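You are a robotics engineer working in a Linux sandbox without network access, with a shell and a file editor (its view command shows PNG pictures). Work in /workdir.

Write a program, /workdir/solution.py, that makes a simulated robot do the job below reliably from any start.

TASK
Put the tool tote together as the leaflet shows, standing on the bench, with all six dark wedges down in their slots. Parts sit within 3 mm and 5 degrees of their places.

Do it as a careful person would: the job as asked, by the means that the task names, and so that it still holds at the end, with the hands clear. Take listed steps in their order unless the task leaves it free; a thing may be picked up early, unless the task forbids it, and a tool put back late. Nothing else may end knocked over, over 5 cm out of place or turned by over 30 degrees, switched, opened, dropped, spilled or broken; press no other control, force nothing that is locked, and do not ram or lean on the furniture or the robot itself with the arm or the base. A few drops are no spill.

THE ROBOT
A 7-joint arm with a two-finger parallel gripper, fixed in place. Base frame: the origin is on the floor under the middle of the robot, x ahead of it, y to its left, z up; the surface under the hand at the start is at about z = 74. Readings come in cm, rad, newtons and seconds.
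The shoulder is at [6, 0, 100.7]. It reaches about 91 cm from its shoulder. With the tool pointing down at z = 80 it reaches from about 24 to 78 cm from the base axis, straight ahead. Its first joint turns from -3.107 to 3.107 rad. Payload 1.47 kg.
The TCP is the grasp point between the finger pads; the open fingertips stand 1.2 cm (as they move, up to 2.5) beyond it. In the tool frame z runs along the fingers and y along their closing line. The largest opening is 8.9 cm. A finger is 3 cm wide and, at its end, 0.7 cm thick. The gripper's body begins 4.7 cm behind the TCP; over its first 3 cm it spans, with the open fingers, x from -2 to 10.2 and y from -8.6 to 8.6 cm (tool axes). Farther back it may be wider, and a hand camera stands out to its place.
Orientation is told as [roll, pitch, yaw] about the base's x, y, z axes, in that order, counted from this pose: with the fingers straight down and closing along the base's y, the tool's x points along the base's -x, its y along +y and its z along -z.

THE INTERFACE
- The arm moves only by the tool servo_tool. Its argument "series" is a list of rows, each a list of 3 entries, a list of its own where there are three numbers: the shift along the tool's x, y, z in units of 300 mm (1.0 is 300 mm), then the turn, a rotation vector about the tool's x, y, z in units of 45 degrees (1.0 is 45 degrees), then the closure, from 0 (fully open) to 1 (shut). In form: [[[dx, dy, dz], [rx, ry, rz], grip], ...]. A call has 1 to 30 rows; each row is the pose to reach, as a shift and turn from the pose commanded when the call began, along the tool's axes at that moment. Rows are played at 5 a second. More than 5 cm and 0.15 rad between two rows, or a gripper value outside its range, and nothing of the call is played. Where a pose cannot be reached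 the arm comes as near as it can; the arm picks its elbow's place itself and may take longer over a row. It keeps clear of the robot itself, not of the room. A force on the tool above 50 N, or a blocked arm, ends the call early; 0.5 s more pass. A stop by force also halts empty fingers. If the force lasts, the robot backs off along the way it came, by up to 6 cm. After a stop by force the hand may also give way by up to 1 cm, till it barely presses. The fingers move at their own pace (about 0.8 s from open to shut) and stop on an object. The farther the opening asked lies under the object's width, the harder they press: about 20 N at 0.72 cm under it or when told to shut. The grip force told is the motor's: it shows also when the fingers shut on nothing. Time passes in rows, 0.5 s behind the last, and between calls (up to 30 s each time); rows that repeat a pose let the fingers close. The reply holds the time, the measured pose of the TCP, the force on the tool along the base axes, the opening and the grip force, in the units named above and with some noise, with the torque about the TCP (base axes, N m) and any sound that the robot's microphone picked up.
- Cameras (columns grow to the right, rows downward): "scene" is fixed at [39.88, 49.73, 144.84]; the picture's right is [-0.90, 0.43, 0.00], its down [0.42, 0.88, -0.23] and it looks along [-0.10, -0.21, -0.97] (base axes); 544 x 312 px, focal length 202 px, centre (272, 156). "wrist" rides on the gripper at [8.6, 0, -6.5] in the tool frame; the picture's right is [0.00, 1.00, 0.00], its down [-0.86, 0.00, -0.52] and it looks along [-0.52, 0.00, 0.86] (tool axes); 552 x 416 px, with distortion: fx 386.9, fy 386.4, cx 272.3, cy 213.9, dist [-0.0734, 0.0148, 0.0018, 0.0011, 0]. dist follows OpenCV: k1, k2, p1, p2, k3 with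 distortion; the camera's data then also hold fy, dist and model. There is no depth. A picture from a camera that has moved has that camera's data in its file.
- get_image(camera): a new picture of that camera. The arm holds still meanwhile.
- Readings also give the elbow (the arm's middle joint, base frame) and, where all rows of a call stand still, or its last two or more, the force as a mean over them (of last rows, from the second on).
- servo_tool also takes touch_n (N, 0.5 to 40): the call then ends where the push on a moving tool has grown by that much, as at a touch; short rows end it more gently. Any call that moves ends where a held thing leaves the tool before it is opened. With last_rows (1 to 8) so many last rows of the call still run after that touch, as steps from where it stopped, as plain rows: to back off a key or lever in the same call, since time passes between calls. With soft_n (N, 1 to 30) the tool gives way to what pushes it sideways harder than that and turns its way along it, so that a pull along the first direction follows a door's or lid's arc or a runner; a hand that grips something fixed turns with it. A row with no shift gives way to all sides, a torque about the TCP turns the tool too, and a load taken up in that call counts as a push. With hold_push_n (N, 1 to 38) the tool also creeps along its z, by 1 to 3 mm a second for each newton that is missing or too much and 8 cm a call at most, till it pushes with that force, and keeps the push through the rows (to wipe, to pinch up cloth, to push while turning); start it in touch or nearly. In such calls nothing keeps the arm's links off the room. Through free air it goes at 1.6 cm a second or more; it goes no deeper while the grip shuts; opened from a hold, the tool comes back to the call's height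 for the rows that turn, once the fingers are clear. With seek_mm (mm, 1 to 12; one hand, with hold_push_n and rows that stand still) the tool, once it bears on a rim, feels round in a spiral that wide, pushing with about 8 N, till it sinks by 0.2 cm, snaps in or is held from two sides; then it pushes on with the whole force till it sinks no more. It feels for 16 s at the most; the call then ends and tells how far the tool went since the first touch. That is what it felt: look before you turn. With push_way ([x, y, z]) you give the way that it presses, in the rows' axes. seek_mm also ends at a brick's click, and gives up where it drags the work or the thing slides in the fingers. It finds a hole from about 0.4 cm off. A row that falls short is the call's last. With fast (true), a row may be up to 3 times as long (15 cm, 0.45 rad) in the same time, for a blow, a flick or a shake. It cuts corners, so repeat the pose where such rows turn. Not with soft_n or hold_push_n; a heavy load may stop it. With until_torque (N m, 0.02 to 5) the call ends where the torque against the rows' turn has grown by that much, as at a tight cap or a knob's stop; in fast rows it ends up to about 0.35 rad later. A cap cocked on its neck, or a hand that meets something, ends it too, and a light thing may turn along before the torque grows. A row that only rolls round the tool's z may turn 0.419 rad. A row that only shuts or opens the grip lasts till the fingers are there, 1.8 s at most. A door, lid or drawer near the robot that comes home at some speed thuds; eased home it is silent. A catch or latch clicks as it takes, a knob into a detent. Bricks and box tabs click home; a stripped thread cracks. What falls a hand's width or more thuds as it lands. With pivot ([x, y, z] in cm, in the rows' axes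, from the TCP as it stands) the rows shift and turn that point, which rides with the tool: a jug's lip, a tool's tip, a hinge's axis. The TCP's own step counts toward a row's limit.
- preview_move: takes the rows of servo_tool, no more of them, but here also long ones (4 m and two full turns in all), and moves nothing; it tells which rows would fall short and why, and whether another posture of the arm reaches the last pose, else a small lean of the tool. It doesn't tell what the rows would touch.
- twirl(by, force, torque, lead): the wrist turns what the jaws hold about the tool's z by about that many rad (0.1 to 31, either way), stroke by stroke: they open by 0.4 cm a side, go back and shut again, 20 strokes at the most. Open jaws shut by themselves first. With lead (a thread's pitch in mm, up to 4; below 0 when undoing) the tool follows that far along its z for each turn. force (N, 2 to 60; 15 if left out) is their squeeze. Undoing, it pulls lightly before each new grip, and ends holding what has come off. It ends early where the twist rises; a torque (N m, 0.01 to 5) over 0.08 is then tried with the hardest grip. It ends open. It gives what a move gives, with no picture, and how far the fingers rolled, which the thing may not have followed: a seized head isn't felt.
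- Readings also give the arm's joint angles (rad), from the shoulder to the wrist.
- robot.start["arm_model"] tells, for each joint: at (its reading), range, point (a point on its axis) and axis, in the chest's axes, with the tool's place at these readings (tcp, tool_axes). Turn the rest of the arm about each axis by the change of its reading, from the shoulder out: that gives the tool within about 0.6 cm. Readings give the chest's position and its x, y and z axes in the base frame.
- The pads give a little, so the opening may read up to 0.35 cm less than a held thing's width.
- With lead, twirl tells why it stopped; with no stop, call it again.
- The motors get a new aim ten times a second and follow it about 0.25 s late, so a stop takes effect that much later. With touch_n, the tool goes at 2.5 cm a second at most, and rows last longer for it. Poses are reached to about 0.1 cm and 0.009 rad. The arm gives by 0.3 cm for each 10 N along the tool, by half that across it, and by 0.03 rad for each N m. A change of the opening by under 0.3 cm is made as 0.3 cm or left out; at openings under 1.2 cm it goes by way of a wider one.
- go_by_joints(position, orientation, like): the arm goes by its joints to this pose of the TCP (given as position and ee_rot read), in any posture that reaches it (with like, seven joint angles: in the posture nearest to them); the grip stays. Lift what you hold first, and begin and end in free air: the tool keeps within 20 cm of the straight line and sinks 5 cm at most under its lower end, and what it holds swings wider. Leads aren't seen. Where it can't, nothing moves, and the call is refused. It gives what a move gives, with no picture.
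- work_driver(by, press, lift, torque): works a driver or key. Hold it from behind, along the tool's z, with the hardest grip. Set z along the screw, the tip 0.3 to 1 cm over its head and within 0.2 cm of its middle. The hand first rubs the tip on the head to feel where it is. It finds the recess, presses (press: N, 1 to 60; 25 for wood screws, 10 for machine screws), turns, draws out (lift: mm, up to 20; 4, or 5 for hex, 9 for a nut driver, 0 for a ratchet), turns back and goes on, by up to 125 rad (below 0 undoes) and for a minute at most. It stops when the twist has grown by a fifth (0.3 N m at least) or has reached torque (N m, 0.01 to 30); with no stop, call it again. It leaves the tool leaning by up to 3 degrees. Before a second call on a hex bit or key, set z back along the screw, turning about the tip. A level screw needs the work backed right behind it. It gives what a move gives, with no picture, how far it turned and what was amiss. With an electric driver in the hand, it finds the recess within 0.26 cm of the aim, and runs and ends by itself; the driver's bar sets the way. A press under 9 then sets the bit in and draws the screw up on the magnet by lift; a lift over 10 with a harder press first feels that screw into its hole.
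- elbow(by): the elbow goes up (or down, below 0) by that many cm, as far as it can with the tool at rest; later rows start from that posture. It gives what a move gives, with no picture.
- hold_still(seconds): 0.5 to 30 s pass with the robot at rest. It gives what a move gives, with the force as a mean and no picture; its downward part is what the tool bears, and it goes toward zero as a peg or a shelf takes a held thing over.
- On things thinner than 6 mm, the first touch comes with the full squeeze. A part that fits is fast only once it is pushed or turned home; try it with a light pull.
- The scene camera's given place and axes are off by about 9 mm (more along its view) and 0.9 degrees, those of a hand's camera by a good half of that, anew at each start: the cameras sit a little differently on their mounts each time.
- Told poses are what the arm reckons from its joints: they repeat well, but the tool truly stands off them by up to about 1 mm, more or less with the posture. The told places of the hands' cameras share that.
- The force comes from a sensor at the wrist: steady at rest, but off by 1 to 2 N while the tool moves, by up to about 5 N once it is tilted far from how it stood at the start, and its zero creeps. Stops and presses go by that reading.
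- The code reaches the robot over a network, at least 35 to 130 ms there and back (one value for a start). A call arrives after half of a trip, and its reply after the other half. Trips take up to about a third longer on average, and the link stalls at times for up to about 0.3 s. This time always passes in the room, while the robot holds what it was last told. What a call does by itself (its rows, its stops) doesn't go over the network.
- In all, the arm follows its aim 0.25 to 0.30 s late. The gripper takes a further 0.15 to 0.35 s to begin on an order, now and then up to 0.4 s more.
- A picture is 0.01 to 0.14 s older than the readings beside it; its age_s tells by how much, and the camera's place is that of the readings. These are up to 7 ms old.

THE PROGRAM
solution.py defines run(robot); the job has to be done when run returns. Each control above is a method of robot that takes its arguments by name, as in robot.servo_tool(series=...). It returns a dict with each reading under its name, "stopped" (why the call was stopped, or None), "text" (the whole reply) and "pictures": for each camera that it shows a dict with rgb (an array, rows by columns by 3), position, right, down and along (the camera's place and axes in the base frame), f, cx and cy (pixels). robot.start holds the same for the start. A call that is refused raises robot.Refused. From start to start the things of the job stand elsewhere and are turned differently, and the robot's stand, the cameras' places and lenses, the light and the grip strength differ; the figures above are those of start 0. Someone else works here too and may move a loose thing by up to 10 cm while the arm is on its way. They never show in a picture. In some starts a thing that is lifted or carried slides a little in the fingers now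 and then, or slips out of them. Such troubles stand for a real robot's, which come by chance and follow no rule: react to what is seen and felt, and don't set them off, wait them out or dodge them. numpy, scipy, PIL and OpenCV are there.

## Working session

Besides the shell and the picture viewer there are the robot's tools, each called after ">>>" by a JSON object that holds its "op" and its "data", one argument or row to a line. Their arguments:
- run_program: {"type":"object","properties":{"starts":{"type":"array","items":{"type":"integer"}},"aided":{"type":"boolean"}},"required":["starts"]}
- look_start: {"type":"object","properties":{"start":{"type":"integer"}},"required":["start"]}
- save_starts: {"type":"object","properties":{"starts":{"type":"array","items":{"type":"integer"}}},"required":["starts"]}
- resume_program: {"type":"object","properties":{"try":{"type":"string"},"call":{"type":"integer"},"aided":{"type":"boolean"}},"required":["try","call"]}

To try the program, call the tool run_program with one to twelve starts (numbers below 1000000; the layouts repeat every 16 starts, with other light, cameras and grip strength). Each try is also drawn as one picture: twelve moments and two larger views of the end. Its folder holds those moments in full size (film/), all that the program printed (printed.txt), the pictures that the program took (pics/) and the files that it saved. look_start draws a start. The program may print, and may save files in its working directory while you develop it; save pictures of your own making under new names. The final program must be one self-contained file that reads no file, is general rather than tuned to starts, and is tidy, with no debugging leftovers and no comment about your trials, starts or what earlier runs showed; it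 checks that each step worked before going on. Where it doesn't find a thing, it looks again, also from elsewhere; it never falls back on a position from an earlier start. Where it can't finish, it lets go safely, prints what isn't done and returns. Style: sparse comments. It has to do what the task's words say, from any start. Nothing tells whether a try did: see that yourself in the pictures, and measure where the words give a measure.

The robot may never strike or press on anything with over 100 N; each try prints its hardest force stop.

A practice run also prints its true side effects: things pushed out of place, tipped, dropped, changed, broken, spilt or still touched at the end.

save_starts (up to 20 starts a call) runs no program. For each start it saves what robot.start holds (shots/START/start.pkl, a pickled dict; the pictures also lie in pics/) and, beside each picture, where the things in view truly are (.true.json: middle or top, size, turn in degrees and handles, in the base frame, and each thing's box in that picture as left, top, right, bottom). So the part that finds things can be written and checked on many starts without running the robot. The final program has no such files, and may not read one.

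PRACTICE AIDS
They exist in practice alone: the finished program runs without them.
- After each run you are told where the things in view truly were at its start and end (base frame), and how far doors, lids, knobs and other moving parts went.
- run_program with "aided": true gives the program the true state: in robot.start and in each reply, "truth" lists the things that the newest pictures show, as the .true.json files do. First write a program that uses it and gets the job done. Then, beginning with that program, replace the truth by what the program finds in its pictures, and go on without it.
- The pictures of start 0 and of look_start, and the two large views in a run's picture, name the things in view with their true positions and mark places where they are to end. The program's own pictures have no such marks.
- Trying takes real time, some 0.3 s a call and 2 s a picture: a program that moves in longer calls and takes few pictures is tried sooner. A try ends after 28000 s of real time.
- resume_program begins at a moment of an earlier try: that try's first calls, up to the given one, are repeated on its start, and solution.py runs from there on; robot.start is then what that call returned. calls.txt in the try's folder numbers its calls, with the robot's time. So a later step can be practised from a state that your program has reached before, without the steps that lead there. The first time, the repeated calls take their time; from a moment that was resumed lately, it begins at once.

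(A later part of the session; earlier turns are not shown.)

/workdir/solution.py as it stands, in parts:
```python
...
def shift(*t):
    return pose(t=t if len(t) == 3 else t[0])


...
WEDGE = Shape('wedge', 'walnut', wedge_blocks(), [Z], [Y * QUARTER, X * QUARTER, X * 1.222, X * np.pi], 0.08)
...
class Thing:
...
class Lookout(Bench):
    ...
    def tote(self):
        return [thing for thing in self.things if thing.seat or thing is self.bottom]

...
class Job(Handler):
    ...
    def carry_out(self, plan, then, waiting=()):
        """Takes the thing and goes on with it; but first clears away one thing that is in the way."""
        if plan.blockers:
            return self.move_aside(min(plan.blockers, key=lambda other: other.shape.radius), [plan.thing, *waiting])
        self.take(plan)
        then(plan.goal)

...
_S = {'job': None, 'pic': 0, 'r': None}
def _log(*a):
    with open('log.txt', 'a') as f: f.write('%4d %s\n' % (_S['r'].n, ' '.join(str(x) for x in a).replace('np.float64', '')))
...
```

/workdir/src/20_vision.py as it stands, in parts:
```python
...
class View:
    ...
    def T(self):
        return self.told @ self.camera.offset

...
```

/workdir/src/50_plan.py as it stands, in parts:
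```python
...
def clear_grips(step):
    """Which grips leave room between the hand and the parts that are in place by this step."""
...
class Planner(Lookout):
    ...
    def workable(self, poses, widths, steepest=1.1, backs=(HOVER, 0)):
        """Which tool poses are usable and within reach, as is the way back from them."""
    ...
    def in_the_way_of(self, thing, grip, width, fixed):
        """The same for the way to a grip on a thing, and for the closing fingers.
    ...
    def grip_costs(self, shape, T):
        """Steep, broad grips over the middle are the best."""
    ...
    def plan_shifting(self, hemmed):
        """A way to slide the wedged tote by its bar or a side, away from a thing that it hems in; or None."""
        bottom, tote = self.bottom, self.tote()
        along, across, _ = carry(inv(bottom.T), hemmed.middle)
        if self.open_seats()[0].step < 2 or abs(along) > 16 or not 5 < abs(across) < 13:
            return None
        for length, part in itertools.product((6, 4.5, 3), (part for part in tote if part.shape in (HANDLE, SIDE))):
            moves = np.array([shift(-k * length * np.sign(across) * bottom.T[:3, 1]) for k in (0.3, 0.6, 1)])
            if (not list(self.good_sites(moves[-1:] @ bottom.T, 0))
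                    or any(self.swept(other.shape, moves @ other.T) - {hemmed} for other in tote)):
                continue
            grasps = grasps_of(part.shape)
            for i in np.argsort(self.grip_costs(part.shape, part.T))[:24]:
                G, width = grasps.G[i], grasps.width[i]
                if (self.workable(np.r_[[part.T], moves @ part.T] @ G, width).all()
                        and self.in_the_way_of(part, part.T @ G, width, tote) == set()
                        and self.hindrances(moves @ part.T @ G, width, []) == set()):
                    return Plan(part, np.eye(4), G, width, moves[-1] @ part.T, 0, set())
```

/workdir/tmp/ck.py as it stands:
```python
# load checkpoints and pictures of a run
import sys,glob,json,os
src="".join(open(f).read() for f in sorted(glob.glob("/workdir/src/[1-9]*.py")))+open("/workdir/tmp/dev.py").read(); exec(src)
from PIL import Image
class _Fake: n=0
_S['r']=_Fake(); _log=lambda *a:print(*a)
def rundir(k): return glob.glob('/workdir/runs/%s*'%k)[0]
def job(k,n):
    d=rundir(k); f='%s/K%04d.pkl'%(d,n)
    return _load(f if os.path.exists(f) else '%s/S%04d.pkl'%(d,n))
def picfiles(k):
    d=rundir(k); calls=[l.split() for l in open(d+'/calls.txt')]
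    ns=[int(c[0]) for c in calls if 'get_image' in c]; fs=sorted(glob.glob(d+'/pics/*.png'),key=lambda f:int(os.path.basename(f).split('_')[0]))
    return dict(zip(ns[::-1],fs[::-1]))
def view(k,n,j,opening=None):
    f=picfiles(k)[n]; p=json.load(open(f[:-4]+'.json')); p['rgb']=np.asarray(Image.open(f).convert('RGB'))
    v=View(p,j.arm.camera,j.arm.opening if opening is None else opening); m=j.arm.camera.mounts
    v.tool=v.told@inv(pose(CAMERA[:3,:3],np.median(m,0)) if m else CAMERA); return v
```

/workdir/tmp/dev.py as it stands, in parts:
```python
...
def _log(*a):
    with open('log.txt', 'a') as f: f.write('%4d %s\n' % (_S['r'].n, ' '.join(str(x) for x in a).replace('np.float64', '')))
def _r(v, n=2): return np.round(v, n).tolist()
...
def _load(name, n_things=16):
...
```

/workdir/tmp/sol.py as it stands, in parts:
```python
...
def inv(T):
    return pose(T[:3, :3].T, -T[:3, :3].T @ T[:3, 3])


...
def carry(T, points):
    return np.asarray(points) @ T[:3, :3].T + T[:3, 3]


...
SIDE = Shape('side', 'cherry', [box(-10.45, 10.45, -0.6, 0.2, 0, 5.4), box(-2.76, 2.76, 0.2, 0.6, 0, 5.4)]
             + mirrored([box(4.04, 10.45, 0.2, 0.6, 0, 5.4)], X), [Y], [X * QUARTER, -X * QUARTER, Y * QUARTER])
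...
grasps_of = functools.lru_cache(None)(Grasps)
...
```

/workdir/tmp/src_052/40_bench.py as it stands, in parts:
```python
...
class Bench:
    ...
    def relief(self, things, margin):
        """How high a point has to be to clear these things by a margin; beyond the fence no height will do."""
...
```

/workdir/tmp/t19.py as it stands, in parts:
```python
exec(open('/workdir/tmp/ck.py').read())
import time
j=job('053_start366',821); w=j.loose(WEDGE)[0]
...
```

```bash
cd /workdir; sed -i "s|^import time|import time\ndef job(k,n): return _load('%s/S%04d.pkl'%(rundir(k),n))|" tmp/t19.py; export OMP_NUM_THREADS=1; python3 tmp/t19.py 2>&1 | sed 's/np.float64//g' | cut -c1-220 | head -10
```

```text
bottom [45.92, 26.93, 75.95] r 48.15137510508952 wedge [0.89, 8.65, 0.56] [-1.0, -0.0, -0.0]
0 site ok 1 []
3 site ok 1 []
4.5 site ok 1 []
6 site ok 1 []
('handle bar', [-0.0, 0.0, 1.75], (2.4), [4.19, 4.3, 0.0]) 6.4412267208099365
3 moving 15.452220938082489 drawing True drag True seat grips 417
4.5 moving 14.788654248842054 drawing True drag True seat grips 416
6 moving 10.89172714896569 drawing False drag True seat grips 416
28 1 []
```

```bash
cd /workdir; cat > tmp/hook.py <<'E'
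_dn = Job.do_next
def _do_next(j):
    n = len(j.tote())
    if n in (9, 12) and n not in _S.setdefault('shifted', []):
        _S['shifted'].append(n); j.skyline = j.relief(j.things, 7)
        for sign in ((1, -1) if n == 12 else (-1, 1)):
            p = j.plan_shifting(Thing(WEDGE, j.bottom.T @ shift(0, 8.65 * sign, 0)))
            _log('shift plan', sign, p and p.thing.shape.name)
            if p:
                return j.carry_out(p, j.slide)
    _dn(j)
Job.do_next = _do_next
E
./dev.sh "MAX_TROUBLE=6; RESUME='/workdir/runs/053_start370/S0492.pkl'"; cat tmp/hook.py >> solution.py; python3 -c "import ast;ast.parse(open('solution.py').read())"; grep -n "def go" -A26 src/40_bench.py
```

```text
215:    def go(self, poses, opening=None, **options):
216-        """Follows the poses, minding that what is held stays in the fingers."""
217-        done = self.arm.follow(poses, opening, **options)
218-        if self.held:
219-            self.held.T = self.arm.T @ self.hold
220-            if not done:
221-                self.arm.force()
222-            if self.arm.opening < self.width - 0.55:
223-                thing, self.held = self.held, None
224-                thing.T = self.arm.measured @ self.hold
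225-                thing.T, thing.lost = shift((self.level - thing.corners[:, 2].min()) * Z) @ thing.T, True
226-                self.arm.move(shift(3 * Z) @ self.arm.T, touch_n=8)
227-                raise Trouble(f'the {thing.shape.name} slipped out')
228-        return done
229-
230-    def travel(self, goal, opening=None, descend=True):
231-        arm = self.arm
232-        if not self.held and abs(arm.joints[2]) > 0.35 and self.room(arm.T, arm.opening, 4) > 3.5:
233-            with contextlib.suppress(arm.robot.Refused):
234-                arm.by_joints(arm.T)
235-        across, down = self.route(goal, max(arm.opening, opening or 0))
236-        if self.floor:
237-            across, down = across + down, []
238-        here = arm.T
239-        lift = list(itertools.takewhile(lambda T: norm((T - here)[:3, 3]) < 3, across)) if self.held else []
240-        if not self.go(lift, touch_n=10):
241-            self.go(line(arm.T, here, 0.5))
```

>>> {"op": "resume_program", "data": {
  "try": "053_start370",
  "call": 492
}}

```text
start 370: the program ran to its end; ended at 1632 s after 369 calls; force stops 0; side effects: none; picture: runs/055_start370/film.png
truly, at the start (base frame, cm): tote bottom middle [45.6, 49.3, 76.0], turned 129.0 degrees; tote end middle [31.6, 62.6, 82.2], turned -58.0 degrees; tote end middle [65.7, 28.5, 82.2], turned 149.0 degrees; grooved side middle [24.5, 71.0, 76.7], turned 46.0 degrees; grooved side middle [72.3, 22.2, 76.7], turned 60.0 degrees; tote divider middle [17.0, 49.8, 76.0], turned 161.0 degrees; tote divider middle [78.3, 4.9, 76.0], turned -125.0 degrees; handle bar middle [41.5, 34.1, 74.8], turned -31.0 degrees; tusk wedge middle [25.3, 64.6, 76.1], turned 127.0 degrees; tusk wedge middle [29.2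, 47.3, 76.1], turned -89.0 degrees; tusk wedge middle [57.5, 33.2, 76.1], turned -151.0 degrees; tusk wedge middle [25.0, 54.5, 76.1], turned 25.0 degrees; tusk wedge middle [64.2, 39.0, 76.1], turned -61.0 degrees; tusk wedge middle [54.6, 16.5, 76.1], turned -71.0 degrees; key stand middle [32.7, 29.9, 75.4], turned -45.0 degrees
truly, at the end (base frame, cm): tote bottom middle [47.5, 48.3, 76.0], turned 134.0 degrees; tote end middle [40.0, 56.0, 82.2], turned -46.0 degrees; tote end middle [55.0, 40.5, 82.2], turned 135.0 degrees; grooved side middle [43.6, 44.2, 79.3], turned -46.0 degrees; grooved side middle [51.5, 52.2, 79.3], turned 134.0 degrees; tote divider middle [45.1, 50.6, 80.0], turned -135.0 degrees; tote divider middle [49.8, 45.7, 80.0], turned 46.0 degrees; handle bar middle [47.5, 48.3, 88.2], turned -46.0 degrees; tusk wedge middle [39.0, 57.0, 88.9], turned 134.0 degrees; tusk wedge middle [37.1, 55.2, 77.9], turned -46.0 degrees; tusk wedge middle [40.9, 58.7, 77.9], turned -46.0 degrees; tusk wedge middle [55.9, 39.6, 88.9], turned 134.0 degrees; leaflet middle [70.5, 60.1, 87.3], turned -51.0 degrees; key stand middle [32.7, 29.9, 75.4], turned -45.0 degrees
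seated 13 cpu 91
```

```bash
cd /workdir; grep -n -A9 "shift plan" runs/055_start370/log.txt | cut -c1-190; grep -c TROUBLE runs/055_start370/log.txt; tail -5 runs/055_start370/log.txt | cut -c1-150
```

```text
1: 492 shift plan -1 None
2: 492 shift plan 1 None
3- 492 == next divider done 8 clock 951.4 cpu 5
4- 492 take divider [17.0, 49.8, 75.9] G [-0.0, 0.0, 2.85] tilt 0.0 w 1.2 goal 0.0
5- 495 look  tote 0.00/0 [45.59, 46.95, 73.87]  
6- 498 look held 0.86/96 d[-0.06, -0.0, 0.03] r[0.001, -0.004, -0.001] tote 0.00/0 [45.59, 46.95, 73.87]  
7- 498   opening 1.2
8- 498   route low 36 4 top 12.0
9- 502   side moved [0.0, 1.0, 0.0] 0.13
10- 502   side moved [-0.0, -1.0, -0.0] -0.17
11- 502 look held 0.91/96 d[-0.06, 0.0, 0.01] r[0.001, -0.004, -0.002] left 7.95 miss [[-4.8, 9.0, -0.1], [-4.7, 9.0, 0.1]] rot [-0.001, 0.004, 0.0] tote 0.85/384 [45.59, 46.89, 73.85]  
--
163: 760 shift plan 1 handle bar
164- 760 take handle bar [45.4, 46.4, 88.1] G [-0.0, 0.0, 2.25] tilt 0.0 w 2.4 goal [47.6, 48.5, 87.3]
165- 763 look  tote 0.83/587 [45.56, 46.38, 73.9] [-0.0, -0.0] 
166- 766 look held 0.94/135 d[0.02, 0.0, 0.02] r[0.0, -0.001, -0.0] tote 0.81/568 [45.61, 46.39, 73.88] [-0.0, -0.0] 
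167- 766   opening 2.39
168- 770 look  tote 0.82/590 [47.46, 48.28, 73.9] [0.0, -0.0] 
169- 770 == next wedge done 11 clock 1449.7 cpu 67
170- 770 take wedge [25.2, 64.6, 76.0] G [1.2, 0.0, 4.35] tilt 0.0 w 2.4 goal 0.7
171- 774 look  tote 0.00/0 [47.46, 48.28, 73.87] [-0.0, -0.0] 
172- 777 look held 0.80/109 d[-0.04, -0.01, 0.01] r[-0.0, -0.001, 0.0] tote 0.00/0 [47.46, 48.28, 73.87] [-0.0, -0.0] 
0
 844 look  tote 0.84/385 [47.44, 48.26, 73.9] [-0.0, 0.0] 
 844 check True False [-0.06, 0.03, 0.04] [-0.0, -0.0, 0.0]
 844 inspect
 860 check True False [0.0, -0.04, 0.0] [-0.0, -0.0, -0.001]
 860   inspected 14
```

View /workdir/runs/055_start370/film.png

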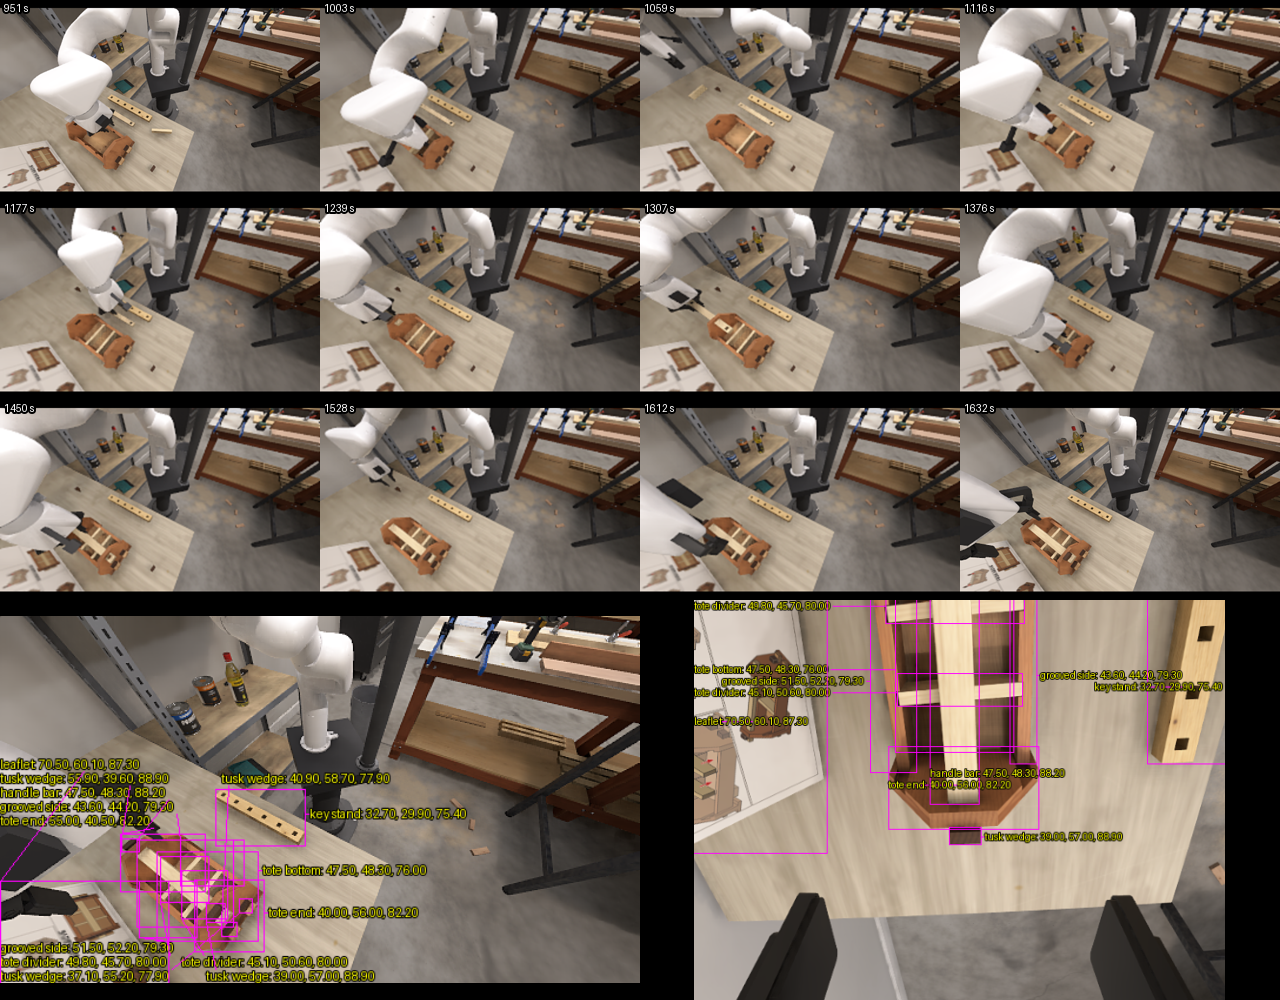

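```bash
cd /workdir; cat > tmp/t20.py <<'E'
exec(open('/workdir/tmp/ck.py').read())
def job(k,n): return _load('%s/S%04d.pkl'%(rundir(k),n))
for k,n in ('053_start370',492),('053_start366',532),('053_start366',656):
    j=job(k,n); tote=j.tote()
    for part in [t for t in tote if t.shape is SIDE]:
        g=grasps_of(SIDE); order=np.argsort(j.grip_costs(SIDE,part.T))[:60]
        print(k,n,[(r,_r(g.G[i][:3,3],1)) for r,i in enumerate(order) if j.workable((part.T@g.G[i])[None],g.width[i])[0] and j.in_the_way_of(part,part.T@g.G[i],g.width[i],tote)==set()][:3])
    p=j.plan_shifting(Thing(WEDGE,j.bottom.T@shift(0,8.65*np.sign(carry(inv(j.bottom.T),j.arm.shoulder)[1]),0))); print(p and (p.thing.shape.name,_r(p.G[:3,3])))
print([(_r(g.G[i][:3,3],1)) for i in order[:24]])
print([_r(g.G[i][:3,3],1) for i in np.nonzero(clear_grips(2))[0]])
E
export OMP_NUM_THREADS=1; python3 tmp/t20.py 2>&1 | sed 's/np.float64//g' | cut -c1-520
```

```text
053_start370 492 [(41, [1.3, 0.0, 4.8]), (43, [-1.3, 0.0, 4.8]), (52, [0.2, 0.0, 4.8])]
053_start370 492 [(41, [-1.3, 0.0, 4.8]), (42, [1.3, 0.0, 4.8]), (52, [-0.2, 0.0, 4.8])]
None
053_start366 532 [(40, [1.3, 0.0, 4.8]), (42, [-1.3, 0.0, 4.8]), (52, [0.2, 0.0, 4.8])]
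053_start366 532 [(41, [1.3, 0.0, 4.8]), (42, [-1.3, 0.0, 4.8]), (52, [0.2, 0.0, 4.8])]
None
053_start366 656 [(53, [-0.2, 0.0, 4.8]), (55, [0.2, 0.0, 4.8])]
053_start366 656 [(53, [0.2, 0.0, 4.8]), (55, [-0.2, 0.0, 4.8])]
None
[[-0.0, 0.0, 3.8], [-0.0, 0.0, 3.8], [-0.0, 0.0, 3.6], [-0.0, 0.0, 3.6], [-0.0, 0.0, 3.3], [-0.0, 0.0, 3.3], [-0.0, 0.0, 3.0], [-0.0, 0.0, 3.0], [-0.0, 0.0, 2.4], [-0.0, 0.0, 2.4], [-1.3, 0.0, 2.4], [-1.3, 0.0, 2.4], [-1.3, 0.0, 3.0], [-1.3, 0.0, 3.0], [-1.3, 0.0, 3.3], [-1.3, 0.0, 3.3], [-1.3, 0.0, 3.6], [-1.3, 0.0, 3.6], [-1.3, 0.0, 3.8], [-1.3, 0.0, 3.8], [1.3, 0.0, 3.8], [1.3, 0.0, 3.8], [1.3, 0.0, 3.6], [1.3, 0.0, 3.6]]
[[1.3, 0.0, 4.8], [1.3, 0.0, 5.4], [1.3, 0.0, 5.7], [1.3, 0.0, 6.0], [1.3, 0.0, 6.2], [-1.3, 0.0, 4.8], [-1.3, 0.0, 5.4], [-1.3, 0.0, 5.7], [-1.3, 0.0, 6.0], [-1.3, 0.0, 6.2]]
```

```bash
cd /workdir; sed -i 's/np.argsort(self.grip_costs(part.shape, part.T))\[:24\]/np.argsort(self.grip_costs(part.shape, part.T))[:60]/' src/50_plan.py; export OMP_NUM_THREADS=1; python3 tmp/t20.py 2>&1 | sed 's/np.float64//g' | cut -c1-120 | grep -v "^053\|^\[\["; ./build.sh; awk 'length>120' solution.py; python3 -m pyflakes solution.py 2>&1 | head; python3 -c "import ast;ast.parse(open('solution.py').read())"; diff tmp/solution_051.py solution.py; cp solution.py tmp/solution_056.py; cp -r src tmp/src_056
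```

```text
None
('side', [1.3, 0.0, 4.85])
('side', [-0.25, 0.0, 4.82])
python3.13: No module named pyflakes
274c274
< # Mean and spread of log(R/G), log(G/B) and log(G), counted from the bench's colour.
---
> # Mean and spread of log(R/G), log(G/B) and log(G), counted from the bench's colour: in light, shade and glare.
282c282
<              ((.14, .19, -.45), (.04, .04, .2))],
---
>              ((.14, .19, -.45), (.04, .04, .2)), ((-.06, .025, .29), (.03, .03, .08))],
488a489,500
> def evidence_across(shape, T, views, others):
>     """How well the few edges across a bar or a side fit. Its long edges fit anywhere along it."""
>     thing, total = Thing(shape, T), 0.0
>     for view in views:
>         index = view.visible(thing, others)
>         if len(index):
>             *_, support, rim = view.match(shape, T, index, 2)
>             across = np.abs(shape.along[index, 0]) < 0.5
>             total += (support[across] - 0.3).sum() + 0.3 * (support[rim & ~across] - 0.45).sum()
>     return total
> 
> 
490c502
<     """Long edges fit anywhere along a bar or a side: this moves the fit to where the few edges across do as well."""
---
>     """Moves the fit of a bar or a side along it to where the edges across fit as well."""
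495,502c507
<         moved, total = Thing(shape, fit.T @ shift(offset * X)), -min(inertia, 12 * abs(offset))
<         for view in views:
<             index = view.visible(moved, others)
<             if len(index):
<                 *_, support, rim = view.match(shape, moved.T, index, 2)
<                 across = np.abs(shape.along[index, 0]) < 0.5
<                 total += (support[across] - 0.3).sum() + 0.3 * (support[rim & ~across] - 0.45).sum()
<         return total
---
>         return evidence_across(shape, fit.T @ shift(offset * X), views, others) - min(inertia, 12 * abs(offset))
963a969,977
>     @contextlib.contextmanager
>     def aloft(self, height):
>         """Keeps the hand this high over the bench while things may stand where none is known."""
>         self.floor = height
>         try:
>             yield
>         finally:
>             self.floor = 0
> 
1305,1307c1319,1323
<         frame, self.floor = self.facing(self.bottom.T), 18
<         views = self.tour(frame, THIRD_TOUR + SECOND_TOUR[::-1] + FIRST_TOUR)
<         self.take_stock(frame, views, False) or self.take_stock(frame, views, True)
---
>         """Tours the bench again, from new places if that has been in vain before."""
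>         frame, stops = self.facing(self.bottom.T), np.array(THIRD_TOUR + SECOND_TOUR[::-1] + FIRST_TOUR)
>         with self.aloft(18):
>             views = self.tour(frame, stops + self.unrest * self.dice.normal(0, [3, 3, 0.6, 0.1], stops.shape))
>             self.take_stock(frame, views, False) or self.take_stock(frame, views, True)
1309d1324
<         self.floor = 0
1383a1399,1407
>     def track_side(self, side, views):
>         """Follows a side in its play along the tote, which moves the dividers' grooves."""
>         others = [other for other in self.things if other is not side]
>         now = (inv(self.bottom.T @ side.seat.T) @ side.T)[0, 3]
>         offsets = [0, *(np.arange(-6, 7) * 0.05 - now)]
>         evidence = [evidence_across(SIDE, side.T @ shift(offset * X), views, others) for offset in offsets]
>         if max(evidence) > evidence[0] + 11 * len(views):
>             side.T = side.T @ shift(offsets[np.argmax(evidence)] * X)
> 
1399a1424,1425
>                 if thing.shape is SIDE and self.held and self.held.shape is DIVIDER:
>                     self.track_side(thing, views)
1487,1488c1513,1514
<         guesses, self.floor = [T for T in [thing.T, *guesses] if norm(T[:3, 3] - spot) < 30], 18
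<         try:
---
>         guesses = [T for T in [thing.T, *guesses] if norm(T[:3, 3] - spot) < 30]
>         with self.aloft(18):
1500,1501d1525
<         finally:
<             self.floor = 0
1988a2013,2031
>     def plan_shifting(self, hemmed):
>         """A way to slide the wedged tote by its bar or a side, away from a thing that it hems in; or None."""
>         bottom, tote = self.bottom, self.tote()
>         along, across, _ = carry(inv(bottom.T), hemmed.middle)
>         if self.open_seats()[0].step < 2 or abs(along) > 16 or not 5 < abs(across) < 13:
>             return None
>         for length, part in itertools.product((6, 4.5, 3), (part for part in tote if part.shape in (HANDLE, SIDE))):
>             moves = np.array([shift(-k * length * np.sign(across) * bottom.T[:3, 1]) for k in (0.3, 0.6, 1)])
>             if (not list(self.good_sites(moves[-1:] @ bottom.T, 0))
>                     or any(self.swept(other.shape, moves @ other.T) - {hemmed} for other in tote)):
>                 continue
>             grasps = grasps_of(part.shape)
>             for i in np.argsort(self.grip_costs(part.shape, part.T))[:60]:
>                 G, width = grasps.G[i], grasps.width[i]
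>                 if (self.workable(np.r_[[part.T], moves @ part.T] @ G, width).all()
>                         and self.in_the_way_of(part, part.T @ G, width, tote) == set()
>                         and self.hindrances(moves @ part.T @ G, width, []) == set()):
>                     return Plan(part, np.eye(4), G, width, moves[-1] @ part.T, 0, set())
> 
2060a2104
>         thing, before = self.held, self.held.T
2062a2107,2109
>         if thing.seat:
>             move, thing.T = thing.T @ inv(before), before
>             self.move_tote(move)
2406c2453
<             plan = self.plan_drawing(thing)
---
>             plan = self.plan_drawing(thing) or self.plan_shifting(thing)
2422,2424c2469,2472
<     def prepare(self):
<         """Makes one move that is better made before the ends stand. Tells whether there was any."""
<         if not list(self.good_sites(self.bottom.T[None], 0.5)):
---
>     def prepare(self, seats):
>         """Makes one move that is better made before the tote grows. Tells whether there was any."""
>         bare, due = len(self.tote()) == 1, self.loose(seats[0].shape)
>         if bare and not list(self.good_sites(self.bottom.T[None], 0.5)):
2432,2433c2480,2483
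<             if (distance_between(thing, self.bottom) < 12 and thing.shape is not END and thing not in self.put_aside
<                     and not self.stays_at_hand(thing)):
---
>             if (thing in self.put_aside or (thing in due and len(due) <= len(seats))
>                     or any(self.engaged(seat, thing.T) for seat in self.open_seats(thing.shape))):
>                 continue
>             if (bare or thing.sought) and distance_between(thing, self.bottom) < 12 and not self.stays_at_hand(thing):
2465,2466c2515,2516
<         if len(self.tote()) == 1 and self.prepare():
<             return
---
>             if not self.loose(shape):
>                 raise Trouble(f'a {shape.name} is not to be seen')
2468a2519,2520
>         if not begun and self.prepare(seats):
>             return
2493c2545
<         if thing and thing is self.bottom:
---
>         if thing in self.tote():
```

>>> {"op": "run_program", "data": {
  "starts": [371,372,373,374,375,376,377,378,379,380,381,382]
}}

```text
start 371: the program ran to its end; ended at 1592 s after 859 calls; force stops 0; side effects: none; picture: runs/056_start371/film.png
truly, at the start (base frame, cm): tote bottom middle [51.1, 37.4, 76.0], turned 141.0 degrees; tote end middle [33.2, 58.0, 82.2], turned -35.0 degrees; tote end middle [67.0, 22.7, 82.2], turned 121.0 degrees; grooved side middle [24.2, 63.6, 76.7], turned 40.0 degrees; grooved side middle [75.0, 18.4, 76.7], turned 62.0 degrees; tote divider middle [9.9, 45.3, 76.0], turned 137.0 degrees; tote divider middle [47.0, 27.3, 76.0], turned -42.0 degrees; handle bar middle [37.8, 25.2, 74.8], turned -46.0 degrees; tusk wedge middle [39.3, 51.6, 76.1], turned 106.0 degrees; tusk wedge middle [54.1, 12.5, 76.1], turned -50.0 degrees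; tusk wedge middle [29.6, 40.3, 76.1], turned -92.0 degrees; tusk wedge middle [36.4, 48.2, 76.1], turned 16.0 degrees; tusk wedge middle [31.0, 45.6, 76.1], turned 69.0 degrees; tusk wedge middle [47.2, 8.9, 76.1], turned -70.0 degrees; key stand middle [32.7, 22.8, 75.4], turned -45.0 degrees; leaflet middle [62.9, 55.1, 87.3], turned -44.0 degrees
truly, at the end (base frame, cm): tote bottom middle [51.3, 37.0, 76.0], turned 141.0 degrees; tote end middle [42.9, 43.9, 82.2], turned -39.0 degrees; tote end middle [59.6, 30.2, 82.2], turned 139.0 degrees; grooved side middle [47.7, 32.7, 79.3], turned -39.0 degrees; grooved side middle [55.1, 41.3, 79.2], turned 140.0 degrees; tote divider middle [48.7, 39.1, 80.0], turned 49.0 degrees; tote divider middle [54.0, 34.8, 80.0], turned -131.0 degrees; handle bar middle [51.3, 37.0, 88.2], turned -39.0 degrees; tusk wedge middle [43.6, 46.7, 77.9], turned 141.0 degrees; tusk wedge middle [40.3, 42.7, 77.9], turned -39.0 degrees; tusk wedge middle [41.9, 44.7, 88.9], turned 141.0 degrees; leaflet middle [62.9, 55.1, 87.3], turned -44.0 degrees; key stand middle [32.7, 22.8, 75.4], turned -45.0 degrees
The tote is assembled.

start 372: the program ran to its end; ended at 1457 s after 788 calls; force stops 0; side effects: none; picture: runs/056_start372/film.png
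truly, at the start (base frame, cm): tote bottom middle [43.8, 39.4, 76.0], turned -65.0 degrees; tote end middle [30.3, 53.0, 82.2], turned -47.0 degrees; tote end middle [67.0, 20.7, 82.2], turned 131.0 degrees; grooved side middle [25.3, 57.3, 76.7], turned 58.0 degrees; grooved side middle [74.0, 17.6, 76.7], turned 43.0 degrees; tote divider middle [9.0, 47.8, 76.0], turned 63.0 degrees; tote divider middle [55.0, 10.8, 76.0], turned -137.0 degrees; handle bar middle [28.1, 29.2, 74.8], turned 141.0 degrees; tusk wedge middle [13.1, 32.5, 76.1], turned 177.0 degrees; tusk wedge middle [17.6, 44.2, 76.1], turned 76.0 degrees; tusk wedge middle [30.7, 34.4, 76.1], turned 61.0 degrees; tusk wedge middle [35.6, 29.7, 76.1], turned 93.0 degrees; tusk wedge middle [45.8, 19.4, 76.1], turned -152.0 degrees; tusk wedge middle [47.8, 0.9, 76.1], turned -156.0 degrees; key stand middle [29.1, 19.2, 75.4], turned -45.0 degrees
truly, at the end (base frame, cm): tote bottom middle [43.7, 38.8, 76.0], turned -65.0 degrees; tote end middle [39.1, 48.6, 82.2], turned -65.0 degrees; grooved side middle [48.8, 41.4, 79.3], turned 115.0 degrees; grooved side middle [38.6, 36.6, 79.3], turned -65.0 degrees; tote divider middle [42.3, 42.1, 80.0], turned 25.0 degrees; tote divider middle [45.1, 35.9, 80.0], turned -155.0 degrees; handle bar middle [43.7, 38.8, 88.2], turned 115.0 degrees; tusk wedge middle [38.6, 49.8, 88.9], turned 115.0 degrees; tusk wedge middle [41.0, 50.9, 77.9], turned 115.0 degrees; leaflet middle [61.1, 57.5, 87.3], turned -38.0 degrees; key stand middle [29.1, 19.2, 75.4], turned -45.0 degrees
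The tote is assembled.

start 373: the program ran to its end; ended at 1508 s after 844 calls; force stops 0; side effects: none; picture: runs/056_start373/film.png
truly, at the start (base frame, cm): tote bottom middle [46.0, 29.0, 76.0], turned -45.0 degrees; tote end middle [31.3, 47.1, 82.2], turned -57.0 degrees; tote end middle [62.0, 17.2, 82.2], turned 143.0 degrees; grooved side middle [22.0, 49.2, 76.7], turned 48.0 degrees; grooved side middle [74.8, 16.2, 76.7], turned 44.0 degrees; tote divider middle [17.9, 52.4, 76.0], turned 59.0 degrees; tote divider middle [63.0, -4.2, 76.0], turned 30.0 degrees; handle bar middle [37.3, 18.5, 74.8], turned -47.0 degrees; tusk wedge middle [31.0, 38.0, 76.1], turned 1.0 degrees; tusk wedge middle [45.9, 39.3, 76.1], turned 51.0 degrees; tusk wedge middle [58.4, 34.9, 76.1], turned 145.0 degrees; tusk wedge middle [15.4, 37.5, 76.1], turned 146.0 degrees; tusk wedge middle [45.9, 17.2, 76.1], turned 92.0 degrees; tusk wedge middle [54.2, 1.4, 76.1], turned -127.0 degrees; key stand middle [32.7, 15.7, 75.4], turned -45.0 degrees; leaflet middle [63.3, 54.5, 87.3], turned -44.0 degrees
truly, at the end (base frame, cm): tote bottom middle [45.8, 29.0, 76.0], turned -45.0 degrees; tote end middle [38.1, 36.6, 82.2], turned -45.0 degrees; tote end middle [53.5, 21.4, 82.2], turned 135.0 degrees; grooved side middle [41.8, 25.1, 79.3], turned -45.0 degrees; grooved side middle [49.6, 33.1, 79.3], turned 135.0 degrees; tote divider middle [43.3, 31.5, 80.0], turned 45.0 degrees; tote divider middle [48.1, 26.7, 80.0], turned 45.0 degrees; handle bar middle [45.8, 29.0, 88.2], turned -45.0 degrees; tusk wedge middle [37.2, 37.5, 88.9], turned -45.0 degrees; tusk wedge middle [39.0, 39.4, 77.9], turned -45.0 degrees; tusk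 wedge middle [54.4, 20.4, 88.9], turned -45.0 degrees; leaflet middle [63.3, 54.5, 87.3], turned -44.0 degrees; key stand middle [32.7, 15.7, 75.4], turned -45.0 degrees
The tote is assembled.

start 374: the program ran to its end; ended at 1635 s after 886 calls; force stops 0; side effects: none; picture: runs/056_start374/film.png
truly, at the start (base frame, cm): tote bottom middle [47.2, 5.7, 76.0], turned -91.0 degrees; tote end middle [55.4, 27.7, 82.2], turned -77.0 degrees; tote end middle [56.8, -15.5, 82.2], turned 96.0 degrees; grooved side middle [49.3, 35.7, 76.7], turned 1.0 degrees; grooved side middle [38.9, -29.5, 76.7], turned -9.0 degrees; tote divider middle [56.3, 3.4, 76.0], turned 82.0 degrees; tote divider middle [71.4, -31.3, 76.0], turned 35.0 degrees; handle bar middle [36.8, -0.7, 74.8], turned -90.0 degrees; tusk wedge middle [31.8, 33.1, 76.1], turned 127.0 degrees; tusk wedge middle [24.6, -2.7, 76.1], turned 43.0 degrees; tusk wedge middle [58.7, 12.5, 76.1], turned -35.0 degrees; tusk wedge middle [39.1, 24.6, 76.1], turned 142.0 degrees; tusk wedge middle [32.4, 27.1, 76.1], turned 64.0 degrees; tusk wedge middle [41.0, -15.1, 76.1], turned 135.0 degrees; key stand middle [29.2, 3.0, 75.4], turned -90.0 degrees
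truly, at the end (base frame, cm): tote bottom middle [46.9, 5.6, 76.0], turned -91.0 degrees; tote end middle [47.1, 16.4, 82.2], turned -91.0 degrees; tote end middle [46.7, -5.2, 82.2], turned 89.0 degrees; grooved side middle [52.5, 5.6, 79.3], turned 89.0 degrees; grooved side middle [41.3, 5.7, 79.3], turned -91.0 degrees; tote divider middle [46.9, 2.3, 80.0], turned -1.0 degrees; tote divider middle [47.0, 9.1, 80.0], turned -1.0 degrees; handle bar middle [46.9, 5.6, 88.2], turned 89.0 degrees; tusk wedge middle [47.1, 17.7, 88.9], turned 89.0 degrees; tusk wedge middle [46.7, -6.5, 88.9], turned 89.0 degrees; tusk wedge middle [49.7, 17.7, 77.9], turned -91.0 degrees; tusk wedge middle [44.5, 17.8, 77.9], turned 89.0 degrees; leaflet middle [74.4, 13.3, 87.3], turned -91.0 degrees; key stand middle [29.2, 3.0, 75.4], turned -90.0 degrees
Trying again: the side has slid in the fingers.
Trying again: the side slipped out.
The tote is assembled.

start 375: the program ran to its end; ended at 1521 s after 811 calls; force stops 0; side effects: none; picture: runs/056_start375/film.png
truly, at the start (base frame, cm): tote bottom middle [49.3, 42.3, 76.0], turned -49.0 degrees; tote end middle [24.8, 57.6, 82.2], turned -38.0 degrees; tote end middle [70.0, 31.8, 82.2], turned 139.0 degrees; grooved side middle [28.4, 69.8, 76.7], turned 44.0 degrees; grooved side middle [74.2, 26.5, 76.7], turned 57.0 degrees; tote divider middle [35.4, 43.4, 76.0], turned -40.0 degrees; tote divider middle [60.2, 17.7, 76.0], turned -69.0 degrees; handle bar middle [32.9, 31.8, 74.8], turned -46.0 degrees; tusk wedge middle [26.6, 44.2, 76.1], turned -58.0 degrees; tusk wedge middle [19.6, 44.8, 76.1], turned 128.0 degrees; tusk wedge middle [9.8, 57.5, 76.1], turned -118.0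 degrees; tusk wedge middle [46.9, 30.6, 76.1], turned 16.0 degrees; tusk wedge middle [40.2, 33.4, 76.1], turned -48.0 degrees; tusk wedge middle [49.8, 15.6, 76.1], turned 12.0 degrees; key stand middle [29.1, 26.3, 75.4], turned -45.0 degrees
truly, at the end (base frame, cm): tote bottom middle [49.2, 42.2, 76.0], turned -49.0 degrees; tote end middle [42.1, 50.2, 82.2], turned -49.0 degrees; tote end middle [56.3, 34.1, 82.2], turned 131.0 degrees; grooved side middle [53.4, 45.9, 79.3], turned 131.0 degrees; grooved side middle [45.0, 38.5, 79.3], turned -49.0 degrees; tote divider middle [47.0, 44.7, 80.0], turned 41.0 degrees; tote divider middle [51.5, 39.7, 80.0], turned -139.0 degrees; handle bar middle [49.2, 42.1, 88.2], turned -49.0 degrees; tusk wedge middle [39.3, 49.6, 77.9], turned -49.0 degrees; tusk wedge middle [43.2, 53.0, 77.9], turned 131.0 degrees; tusk wedge middle [41.2, 51.2, 88.9], turned -49.0 degrees; tusk wedge middle [57.2, 33.0, 88.9], turned -49.0 degrees; leaflet middle [60.5, 58.3, 87.3], turned -45.0 degrees; key stand middle [29.1, 26.3, 75.4], turned -45.0 degrees
The tote is assembled.

start 376: the program ran to its end; ended at 1378 s after 725 calls; force stops 0; side effects: none; picture: runs/056_start376/film.png
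truly, at the start (base frame, cm): tote bottom middle [51.7, 41.2, 76.0], turned 110.0 degrees; tote end middle [36.0, 53.1, 82.2], turned -47.0 degrees; tote end middle [72.7, 21.8, 82.2], turned 135.0 degrees; grooved side middle [33.9, 59.7, 76.7], turned 50.0 degrees; grooved side middle [72.3, 13.2, 76.7], turned 43.0 degrees; tote divider middle [28.3, 61.6, 76.0], turned -154.0 degrees; tote divider middle [70.6, 0.0, 76.0], turned -88.0 degrees; handle bar middle [46.4, 24.8, 74.8], turned -50.0 degrees; tusk wedge middle [55.1, 9.4, 76.1], turned -169.0 degrees; tusk wedge middle [61.8, 12.3, 76.1], turned -22.0 degrees; tusk wedge middle [30.8, 41.4, 76.1], turned -43.0 degrees; tusk wedge middle [60.4, 19.1, 76.1], turned -146.0 degrees; tusk wedge middle [57.4, 4.0, 76.1], turned -135.0 degrees; tusk wedge middle [74.0, 8.1, 76.1], turned 73.0 degrees; key stand middle [39.7, 22.8, 75.4], turned -45.0 degrees
truly, at the end (base frame, cm): tote bottom middle [51.5, 40.8, 76.0], turned 126.0 degrees; tote end middle [45.2, 49.6, 82.2], turned -54.0 degrees; grooved side middle [56.0, 44.3, 79.3], turned 126.0 degrees; grooved side middle [46.9, 37.6, 79.3], turned -54.0 degrees; tote divider middle [49.4, 43.7, 80.0], turned -144.0 degrees; tote divider middle [53.5, 38.2, 80.0], turned -144.0 degrees; handle bar middle [51.6, 40.8, 88.2], turned 126.0 degrees; tusk wedge middle [42.3, 49.1, 77.9], turned -54.0 degrees; tusk wedge middle [44.5, 50.6, 88.9], turned 126.0 degrees; leaflet middle [77.5, 49.4, 87.3], turned -40.0 degrees; key stand middle [39.7, 22.8, 75.4], turned -45.0 degrees
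The tote is assembled.

start 377: the program ran to its end; ended at 1955 s after 1012 calls; force stops 0; side effects: none; picture: runs/056_start377/film.png
truly, at the start (base frame, cm): tote bottom middle [53.1, -9.2, 76.0], turned 117.0 degrees; tote end middle [51.0, 15.3, 82.2], turned -89.0 degrees; tote end middle [51.0, -30.4, 82.2], turned 108.0 degrees; grooved side middle [38.1, 23.0, 76.7], turned -4.0 degrees; grooved side middle [54.0, -39.4, 76.7], turned -1.0 degrees; tote divider middle [47.5, 9.4, 76.0], turned 14.0 degrees; tote divider middle [50.8, -43.9, 76.0], turned 16.0 degrees; handle bar middle [38.6, -20.0, 74.8], turned -91.0 degrees; tusk wedge middle [32.8, 15.0, 76.1], turned -46.0 degrees; tusk wedge middle [39.1, 9.6, 76.1], turned 137.0 degrees; tusk wedge middle [28.5, -35.9, 76.1], turned 124.0 degrees; tusk wedge middle [34.1, -18.4, 76.1], turned -144.0 degrees; tusk wedge middle [34.3, 10.5, 76.1], turned 82.0 degrees; tusk wedge middle [35.5, -44.8, 76.1], turned -35.0 degrees; key stand middle [29.2, -7.0, 75.4], turned -90.0 degrees
truly, at the end (base frame, cm): tote bottom middle [52.8, -9.5, 76.0], turned 105.0 degrees; tote end middle [49.9, 0.9, 82.2], turned -75.0 degrees; tote end middle [55.7, -20.0, 82.2], turned 105.0 degrees; grooved side middle [47.3, -10.9, 79.3], turned -75.0 degrees; grooved side middle [58.2, -7.9, 79.3], turned 105.0 degrees; tote divider middle [51.9, -6.1, 80.0], turned 16.0 degrees; tote divider middle [53.7, -12.7, 80.0], turned 16.0 degrees; handle bar middle [52.8, -9.5, 88.2], turned 105.0 degrees; tusk wedge middle [56.0, -21.2, 88.9], turned 106.0 degrees; tusk wedge middle [58.6, -20.5, 77.9], turned 105.0 degrees; tusk wedge middle [49.6, 2.2, 88.9], turned 105.0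 degrees; tusk wedge middle [53.6, -21.9, 77.9], turned -75.0 degrees; leaflet middle [77.9, -10.4, 87.3], turned -91.0 degrees; key stand middle [29.2, -7.0, 75.4], turned -90.0 degrees
Trying again: the wedge slipped out.
Trying again: the wedge slipped out.
Trying again: the wedge slipped out.
Trying again: the side sticks.
The tote is assembled.

start 378: the program ran to its end; ended at 1463 s after 833 calls; force stops 0; side effects: none; picture: runs/056_start378/film.png
truly, at the start (base frame, cm): tote bottom middle [39.9, 39.6, 76.0], turned -37.0 degrees; tote end middle [27.4, 57.5, 82.2], turned -15.0 degrees; tote end middle [59.8, 31.9, 82.2], turned 143.0 degrees; grooved side middle [28.2, 71.8, 76.7], turned 33.0 degrees; grooved side middle [57.4, 16.5, 76.7], turned 34.0 degrees; tote divider middle [13.6, 60.6, 76.0], turned -28.0 degrees; tote divider middle [83.4, 26.7, 76.0], turned 77.0 degrees; handle bar middle [29.5, 35.5, 74.8], turned -45.0 degrees; tusk wedge middle [37.9, 61.5, 76.1], turned 36.0 degrees; tusk wedge middle [9.5, 50.1, 76.1], turned 171.0 degrees; tusk wedge middle [41.0, 11.7, 76.1], turned 127.0 degrees; tusk wedge middle [54.3, 42.1, 76.1], turned -14.0 degrees; tusk wedge middle [38.7, 15.5, 76.1], turned -136.0 degrees; tusk wedge middle [9.1, 44.3, 76.1], turned 109.0 degrees; key stand middle [25.6, 29.9, 75.4], turned -45.0 degrees
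truly, at the end (base frame, cm): tote bottom middle [39.8, 39.7, 76.0], turned -37.0 degrees; tote end middle [31.1, 46.1, 82.2], turned -36.0 degrees; tote end middle [48.4, 33.2, 82.2], turned 143.0 degrees; grooved side middle [43.0, 44.3, 79.3], turned 143.0 degrees; grooved side middle [36.3, 35.2, 79.3], turned -37.0 degrees; tote divider middle [37.0, 41.8, 80.0], turned 54.0 degrees; tote divider middle [42.4, 37.7, 80.0], turned -126.0 degrees; handle bar middle [39.7, 39.6, 88.2], turned 143.0 degrees; tusk wedge middle [28.5, 44.8, 77.9], turned 144.0 degrees; tusk wedge middle [31.6, 49.0, 77.9], turned 144.0 degrees; tusk wedge middle [49.4, 32.4, 88.9], turned 143.0 degrees; tusk wedge middle [30.0, 46.9, 88.9], turned 144.0 degrees; key stand middle [25.6, 29.9, 75.4], turned -45.0 degrees; leaflet middle [59.7, 62.0, 87.3], turned -40.0 degrees
The tote is assembled.

start 379: the program ran to its end; ended at 1870 s after 982 calls; force stops 0; side effects: none; picture: runs/056_start379/film.png
truly, at the start (base frame, cm): tote bottom middle [41.5, 33.1, 76.0], turned -48.0 degrees; tote end middle [32.5, 58.5, 82.2], turned -51.0 degrees; tote end middle [58.9, 22.2, 82.2], turned 121.0 degrees; grooved side middle [27.2, 61.8, 76.7], turned 44.0 degrees; grooved side middle [66.1, 15.3, 76.7], turned 56.0 degrees; tote divider middle [16.8, 41.3, 76.0], turned 2.0 degrees; tote divider middle [79.0, 8.4, 76.0], turned 115.0 degrees; handle bar middle [34.3, 24.9, 74.8], turned -43.0 degrees; tusk wedge middle [25.8, 16.3, 76.1], turned 106.0 degrees; tusk wedge middle [45.9, 49.2, 76.1], turned 161.0 degrees; tusk wedge middle [47.8, 12.0, 76.1], turned 39.0 degrees; tusk wedge middle [42.2, 45.1, 76.1], turned -154.0 degrees;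 tusk wedge middle [50.9, 7.7, 76.1], turned -90.0 degrees; tusk wedge middle [21.8, 20.3, 76.1], turned 82.0 degrees; key stand middle [29.1, 19.2, 75.4], turned -45.0 degrees
truly, at the end (base frame, cm): tote bottom middle [31.0, 36.4, 76.0], turned -49.0 degrees; tote end middle [23.9, 44.6, 82.2], turned -49.0 degrees; tote end middle [38.1, 28.2, 82.2], turned 131.0 degrees; grooved side middle [26.6, 32.8, 79.3], turned -49.0 degrees; grooved side middle [35.1, 40.2, 79.3], turned 131.0 degrees; tote divider middle [28.7, 39.1, 80.0], turned 41.0 degrees; tote divider middle [33.1, 33.9, 80.0], turned -139.0 degrees; handle bar middle [31.0, 36.4, 88.2], turned -49.0 degrees; tusk wedge middle [23.0, 45.5, 88.9], turned 131.0 degrees; tusk wedge middle [21.1, 43.9, 77.9], turned 131.0 degrees; tusk wedge middle [38.9, 27.2, 88.9], turned -49.0 degrees; tusk wedge middle [25.0, 47.3, 77.9], turned -49.0 degrees; key stand middle [29.1, 19.2, 75.4], turned -45.0 degrees; leaflet middle [60.9, 58.4, 87.3], turned -46.0 degrees
Trying again: the side has slid in the fingers.
Trying again: the divider has slid in the fingers.
Trying again: the handle bar slipped out.
Trying again: things have moved.
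Trying again: the wedge slipped out.
The tote is assembled.

start 380: the program ran to its end; ended at 1317 s after 720 calls; force stops 0; side effects: none; picture: runs/056_start380/film.png
truly, at the start (base frame, cm): tote bottom middle [44.9, 37.1, 76.0], turned 123.0 degrees; tote end middle [25.6, 51.9, 82.2], turned -51.0 degrees; tote end middle [55.5, 13.3, 82.2], turned 125.0 degrees; grooved side middle [21.8, 54.9, 76.7], turned 45.0 degrees; grooved side middle [64.1, 10.9, 76.7], turned 43.0 degrees; tote divider middle [21.8, 64.0, 76.0], turned -135.0 degrees; tote divider middle [74.2, 2.4, 76.0], turned 180.0 degrees; handle bar middle [34.0, 30.9, 74.8], turned -52.0 degrees; tusk wedge middle [14.3, 38.6, 76.1], turned -133.0 degrees; tusk wedge middle [24.0, 17.5, 76.1], turned 175.0 degrees; tusk wedge middle [44.4, 15.3, 76.1], turned 126.0 degrees; tusk wedge middle [45.0, 1.4, 76.1], turned 143.0 degrees; tusk wedge middle [66.3, 19.5, 76.1], turned -77.0 degrees; tusk wedge middle [51.0, 0.6, 76.1], turned -144.0 degrees; key stand middle [29.1, 19.2, 75.4], turned -45.0 degrees
truly, at the end (base frame, cm): tote bottom middle [44.6, 37.4, 76.0], turned 124.0 degrees; tote end middle [38.5, 46.4, 82.2], turned -56.0 degrees; tote end middle [50.7, 28.4, 82.2], turned 124.0 degrees; grooved side middle [49.2, 40.7, 79.3], turned 124.0 degrees; grooved side middle [39.9, 34.4, 79.3], turned -56.0 degrees; tote divider middle [42.6, 40.3, 80.0], turned -146.0 degrees; tote divider middle [46.5, 34.7, 80.0], turned -146.0 degrees; handle bar middle [44.6, 37.4, 88.2], turned -56.0 degrees; tusk wedge middle [35.7, 46.0, 77.9], turned -56.0 degrees; tusk wedge middle [37.9, 47.5, 88.9], turned 124.0 degrees; leaflet middle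 [55.6, 58.6, 87.3], turned -37.0 degrees; key stand middle [29.1, 19.2, 75.4], turned -45.0 degrees
The tote is assembled.

start 381: the program ran to its end; ended at 1661 s after 869 calls; force stops 0; side effects: none; picture: runs/056_start381/film.png
truly, at the start (base frame, cm): tote bottom middle [47.1, 32.6, 76.0], turned 134.0 degrees; tote end middle [32.1, 47.3, 82.2], turned -56.0 degrees; tote end middle [62.6, 21.7, 82.2], turned 123.0 degrees; grooved side middle [21.8, 59.8, 76.7], turned 64.0 degrees; grooved side middle [70.0, 18.3, 76.7], turned 42.0 degrees; tote divider middle [15.8, 40.7, 76.0], turned 134.0 degrees; tote divider middle [79.4, 11.5, 76.0], turned -8.0 degrees; handle bar middle [34.1, 24.2, 74.8], turned -45.0 degrees; tusk wedge middle [12.8, 37.0, 76.1], turned 73.0 degrees; tusk wedge middle [47.5, 10.7, 76.1], turned -26.0 degrees; tusk wedge middle [56.4, 11.4, 76.1], turned -75.0 degrees; tusk wedge middle [57.0, 35.0, 76.1], turned -83.0 degrees; tusk wedge middle [41.3, 26.5, 76.1], turned 30.0 degrees; tusk wedge middle [30.6, 35.5, 76.1], turned 113.0 degrees; key stand middle [29.1, 19.2, 75.4], turned -45.0 degrees
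truly, at the end (base frame, cm): tote bottom middle [46.9, 32.5, 76.0], turned 134.0 degrees; tote end middle [39.3, 40.2, 82.2], turned -46.0 degrees; tote end middle [54.4, 24.7, 82.2], turned 134.0 degrees; grooved side middle [42.7, 28.7, 79.3], turned -46.0 degrees; grooved side middle [50.8, 36.5, 79.3], turned 134.0 degrees; tote divider middle [44.4, 35.0, 80.0], turned 44.0 degrees; tote divider middle [49.2, 30.2, 80.0], turned -136.0 degrees; handle bar middle [46.9, 32.5, 88.2], turned -46.0 degrees; tusk wedge middle [36.6, 39.4, 77.9], turned -46.0 degrees; tusk wedge middle [38.4, 41.1, 88.9], turned -46.0 degrees; tusk wedge middle [40.3, 43.0, 77.9], turned -46.0 degrees; leaflet middle [57.5, 55.9, 87.3], turned -48.0 degrees; key stand middle [29.1, 19.2, 75.4], turned -45.0 degrees
Trying again: the wedge slipped out.
The tote is assembled.

start 382: the program ran to its end; ended at 1663 s after 884 calls; force stops 0; side effects: none; picture: runs/056_start382/film.png
truly, at the start (base frame, cm): tote bottom middle [46.8, 26.7, 76.0], turned 136.0 degrees; tote end middle [38.6, 53.4, 82.2], turned -39.0 degrees; tote end middle [61.6, 11.7, 82.2], turned 126.0 degrees; grooved side middle [30.0, 54.0, 76.7], turned 51.0 degrees; grooved side middle [68.1, 7.2, 76.7], turned 30.0 degrees; tote divider middle [14.8, 42.5, 76.0], turned 100.0 degrees; tote divider middle [51.7, 6.8, 76.0], turned 137.0 degrees; handle bar middle [56.3, 34.6, 74.8], turned 133.0 degrees; tusk wedge middle [44.1, 9.3, 76.1], turned 178.0 degrees; tusk wedge middle [29.3, 39.5, 76.1], turned -73.0 degrees; tusk wedge middle [33.6, 25.7, 76.1], turned -41.0 degrees; tusk wedge middle [17.8, 27.2, 76.1], turned -49.0 degrees; tusk wedge middle [36.3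, 19.3, 76.1], turned 169.0 degrees; tusk wedge middle [43.8, 16.8, 76.1], turned 41.0 degrees
truly, at the end (base frame, cm): tote bottom middle [46.4, 26.9, 76.0], turned 136.0 degrees; tote end middle [38.6, 34.4, 82.2], turned -43.0 degrees; tote end middle [54.2, 19.4, 82.2], turned 135.0 degrees; grooved side middle [50.2, 31.1, 79.2], turned 136.0 degrees; grooved side middle [42.5, 22.9, 79.3], turned -44.0 degrees; tote divider middle [43.9, 29.3, 80.0], turned 47.0 degrees; tote divider middle [48.8, 24.6, 80.0], turned -133.0 degrees; handle bar middle [46.3, 27.0, 88.2], turned -44.0 degrees; tusk wedge middle [35.9, 33.4, 77.9], turned -43.0 degrees; tusk wedge middle [39.4, 37.2, 77.9], turned -43.0 degrees; tusk wedge middle [37.6, 35.3, 88.9], turned -44.0 degrees; leaflet middle [69.9, 41.1, 87.3], turned -46.0 degrees; key stand middle [32.7, 15.7, 75.4], turned -45.0 degrees
Trying again: the handle bar slipped out.
Trying again: the side has slid in the fingers.
Trying again: things have moved.
Trying again: the fingers met something.
The tote is assembled.
```

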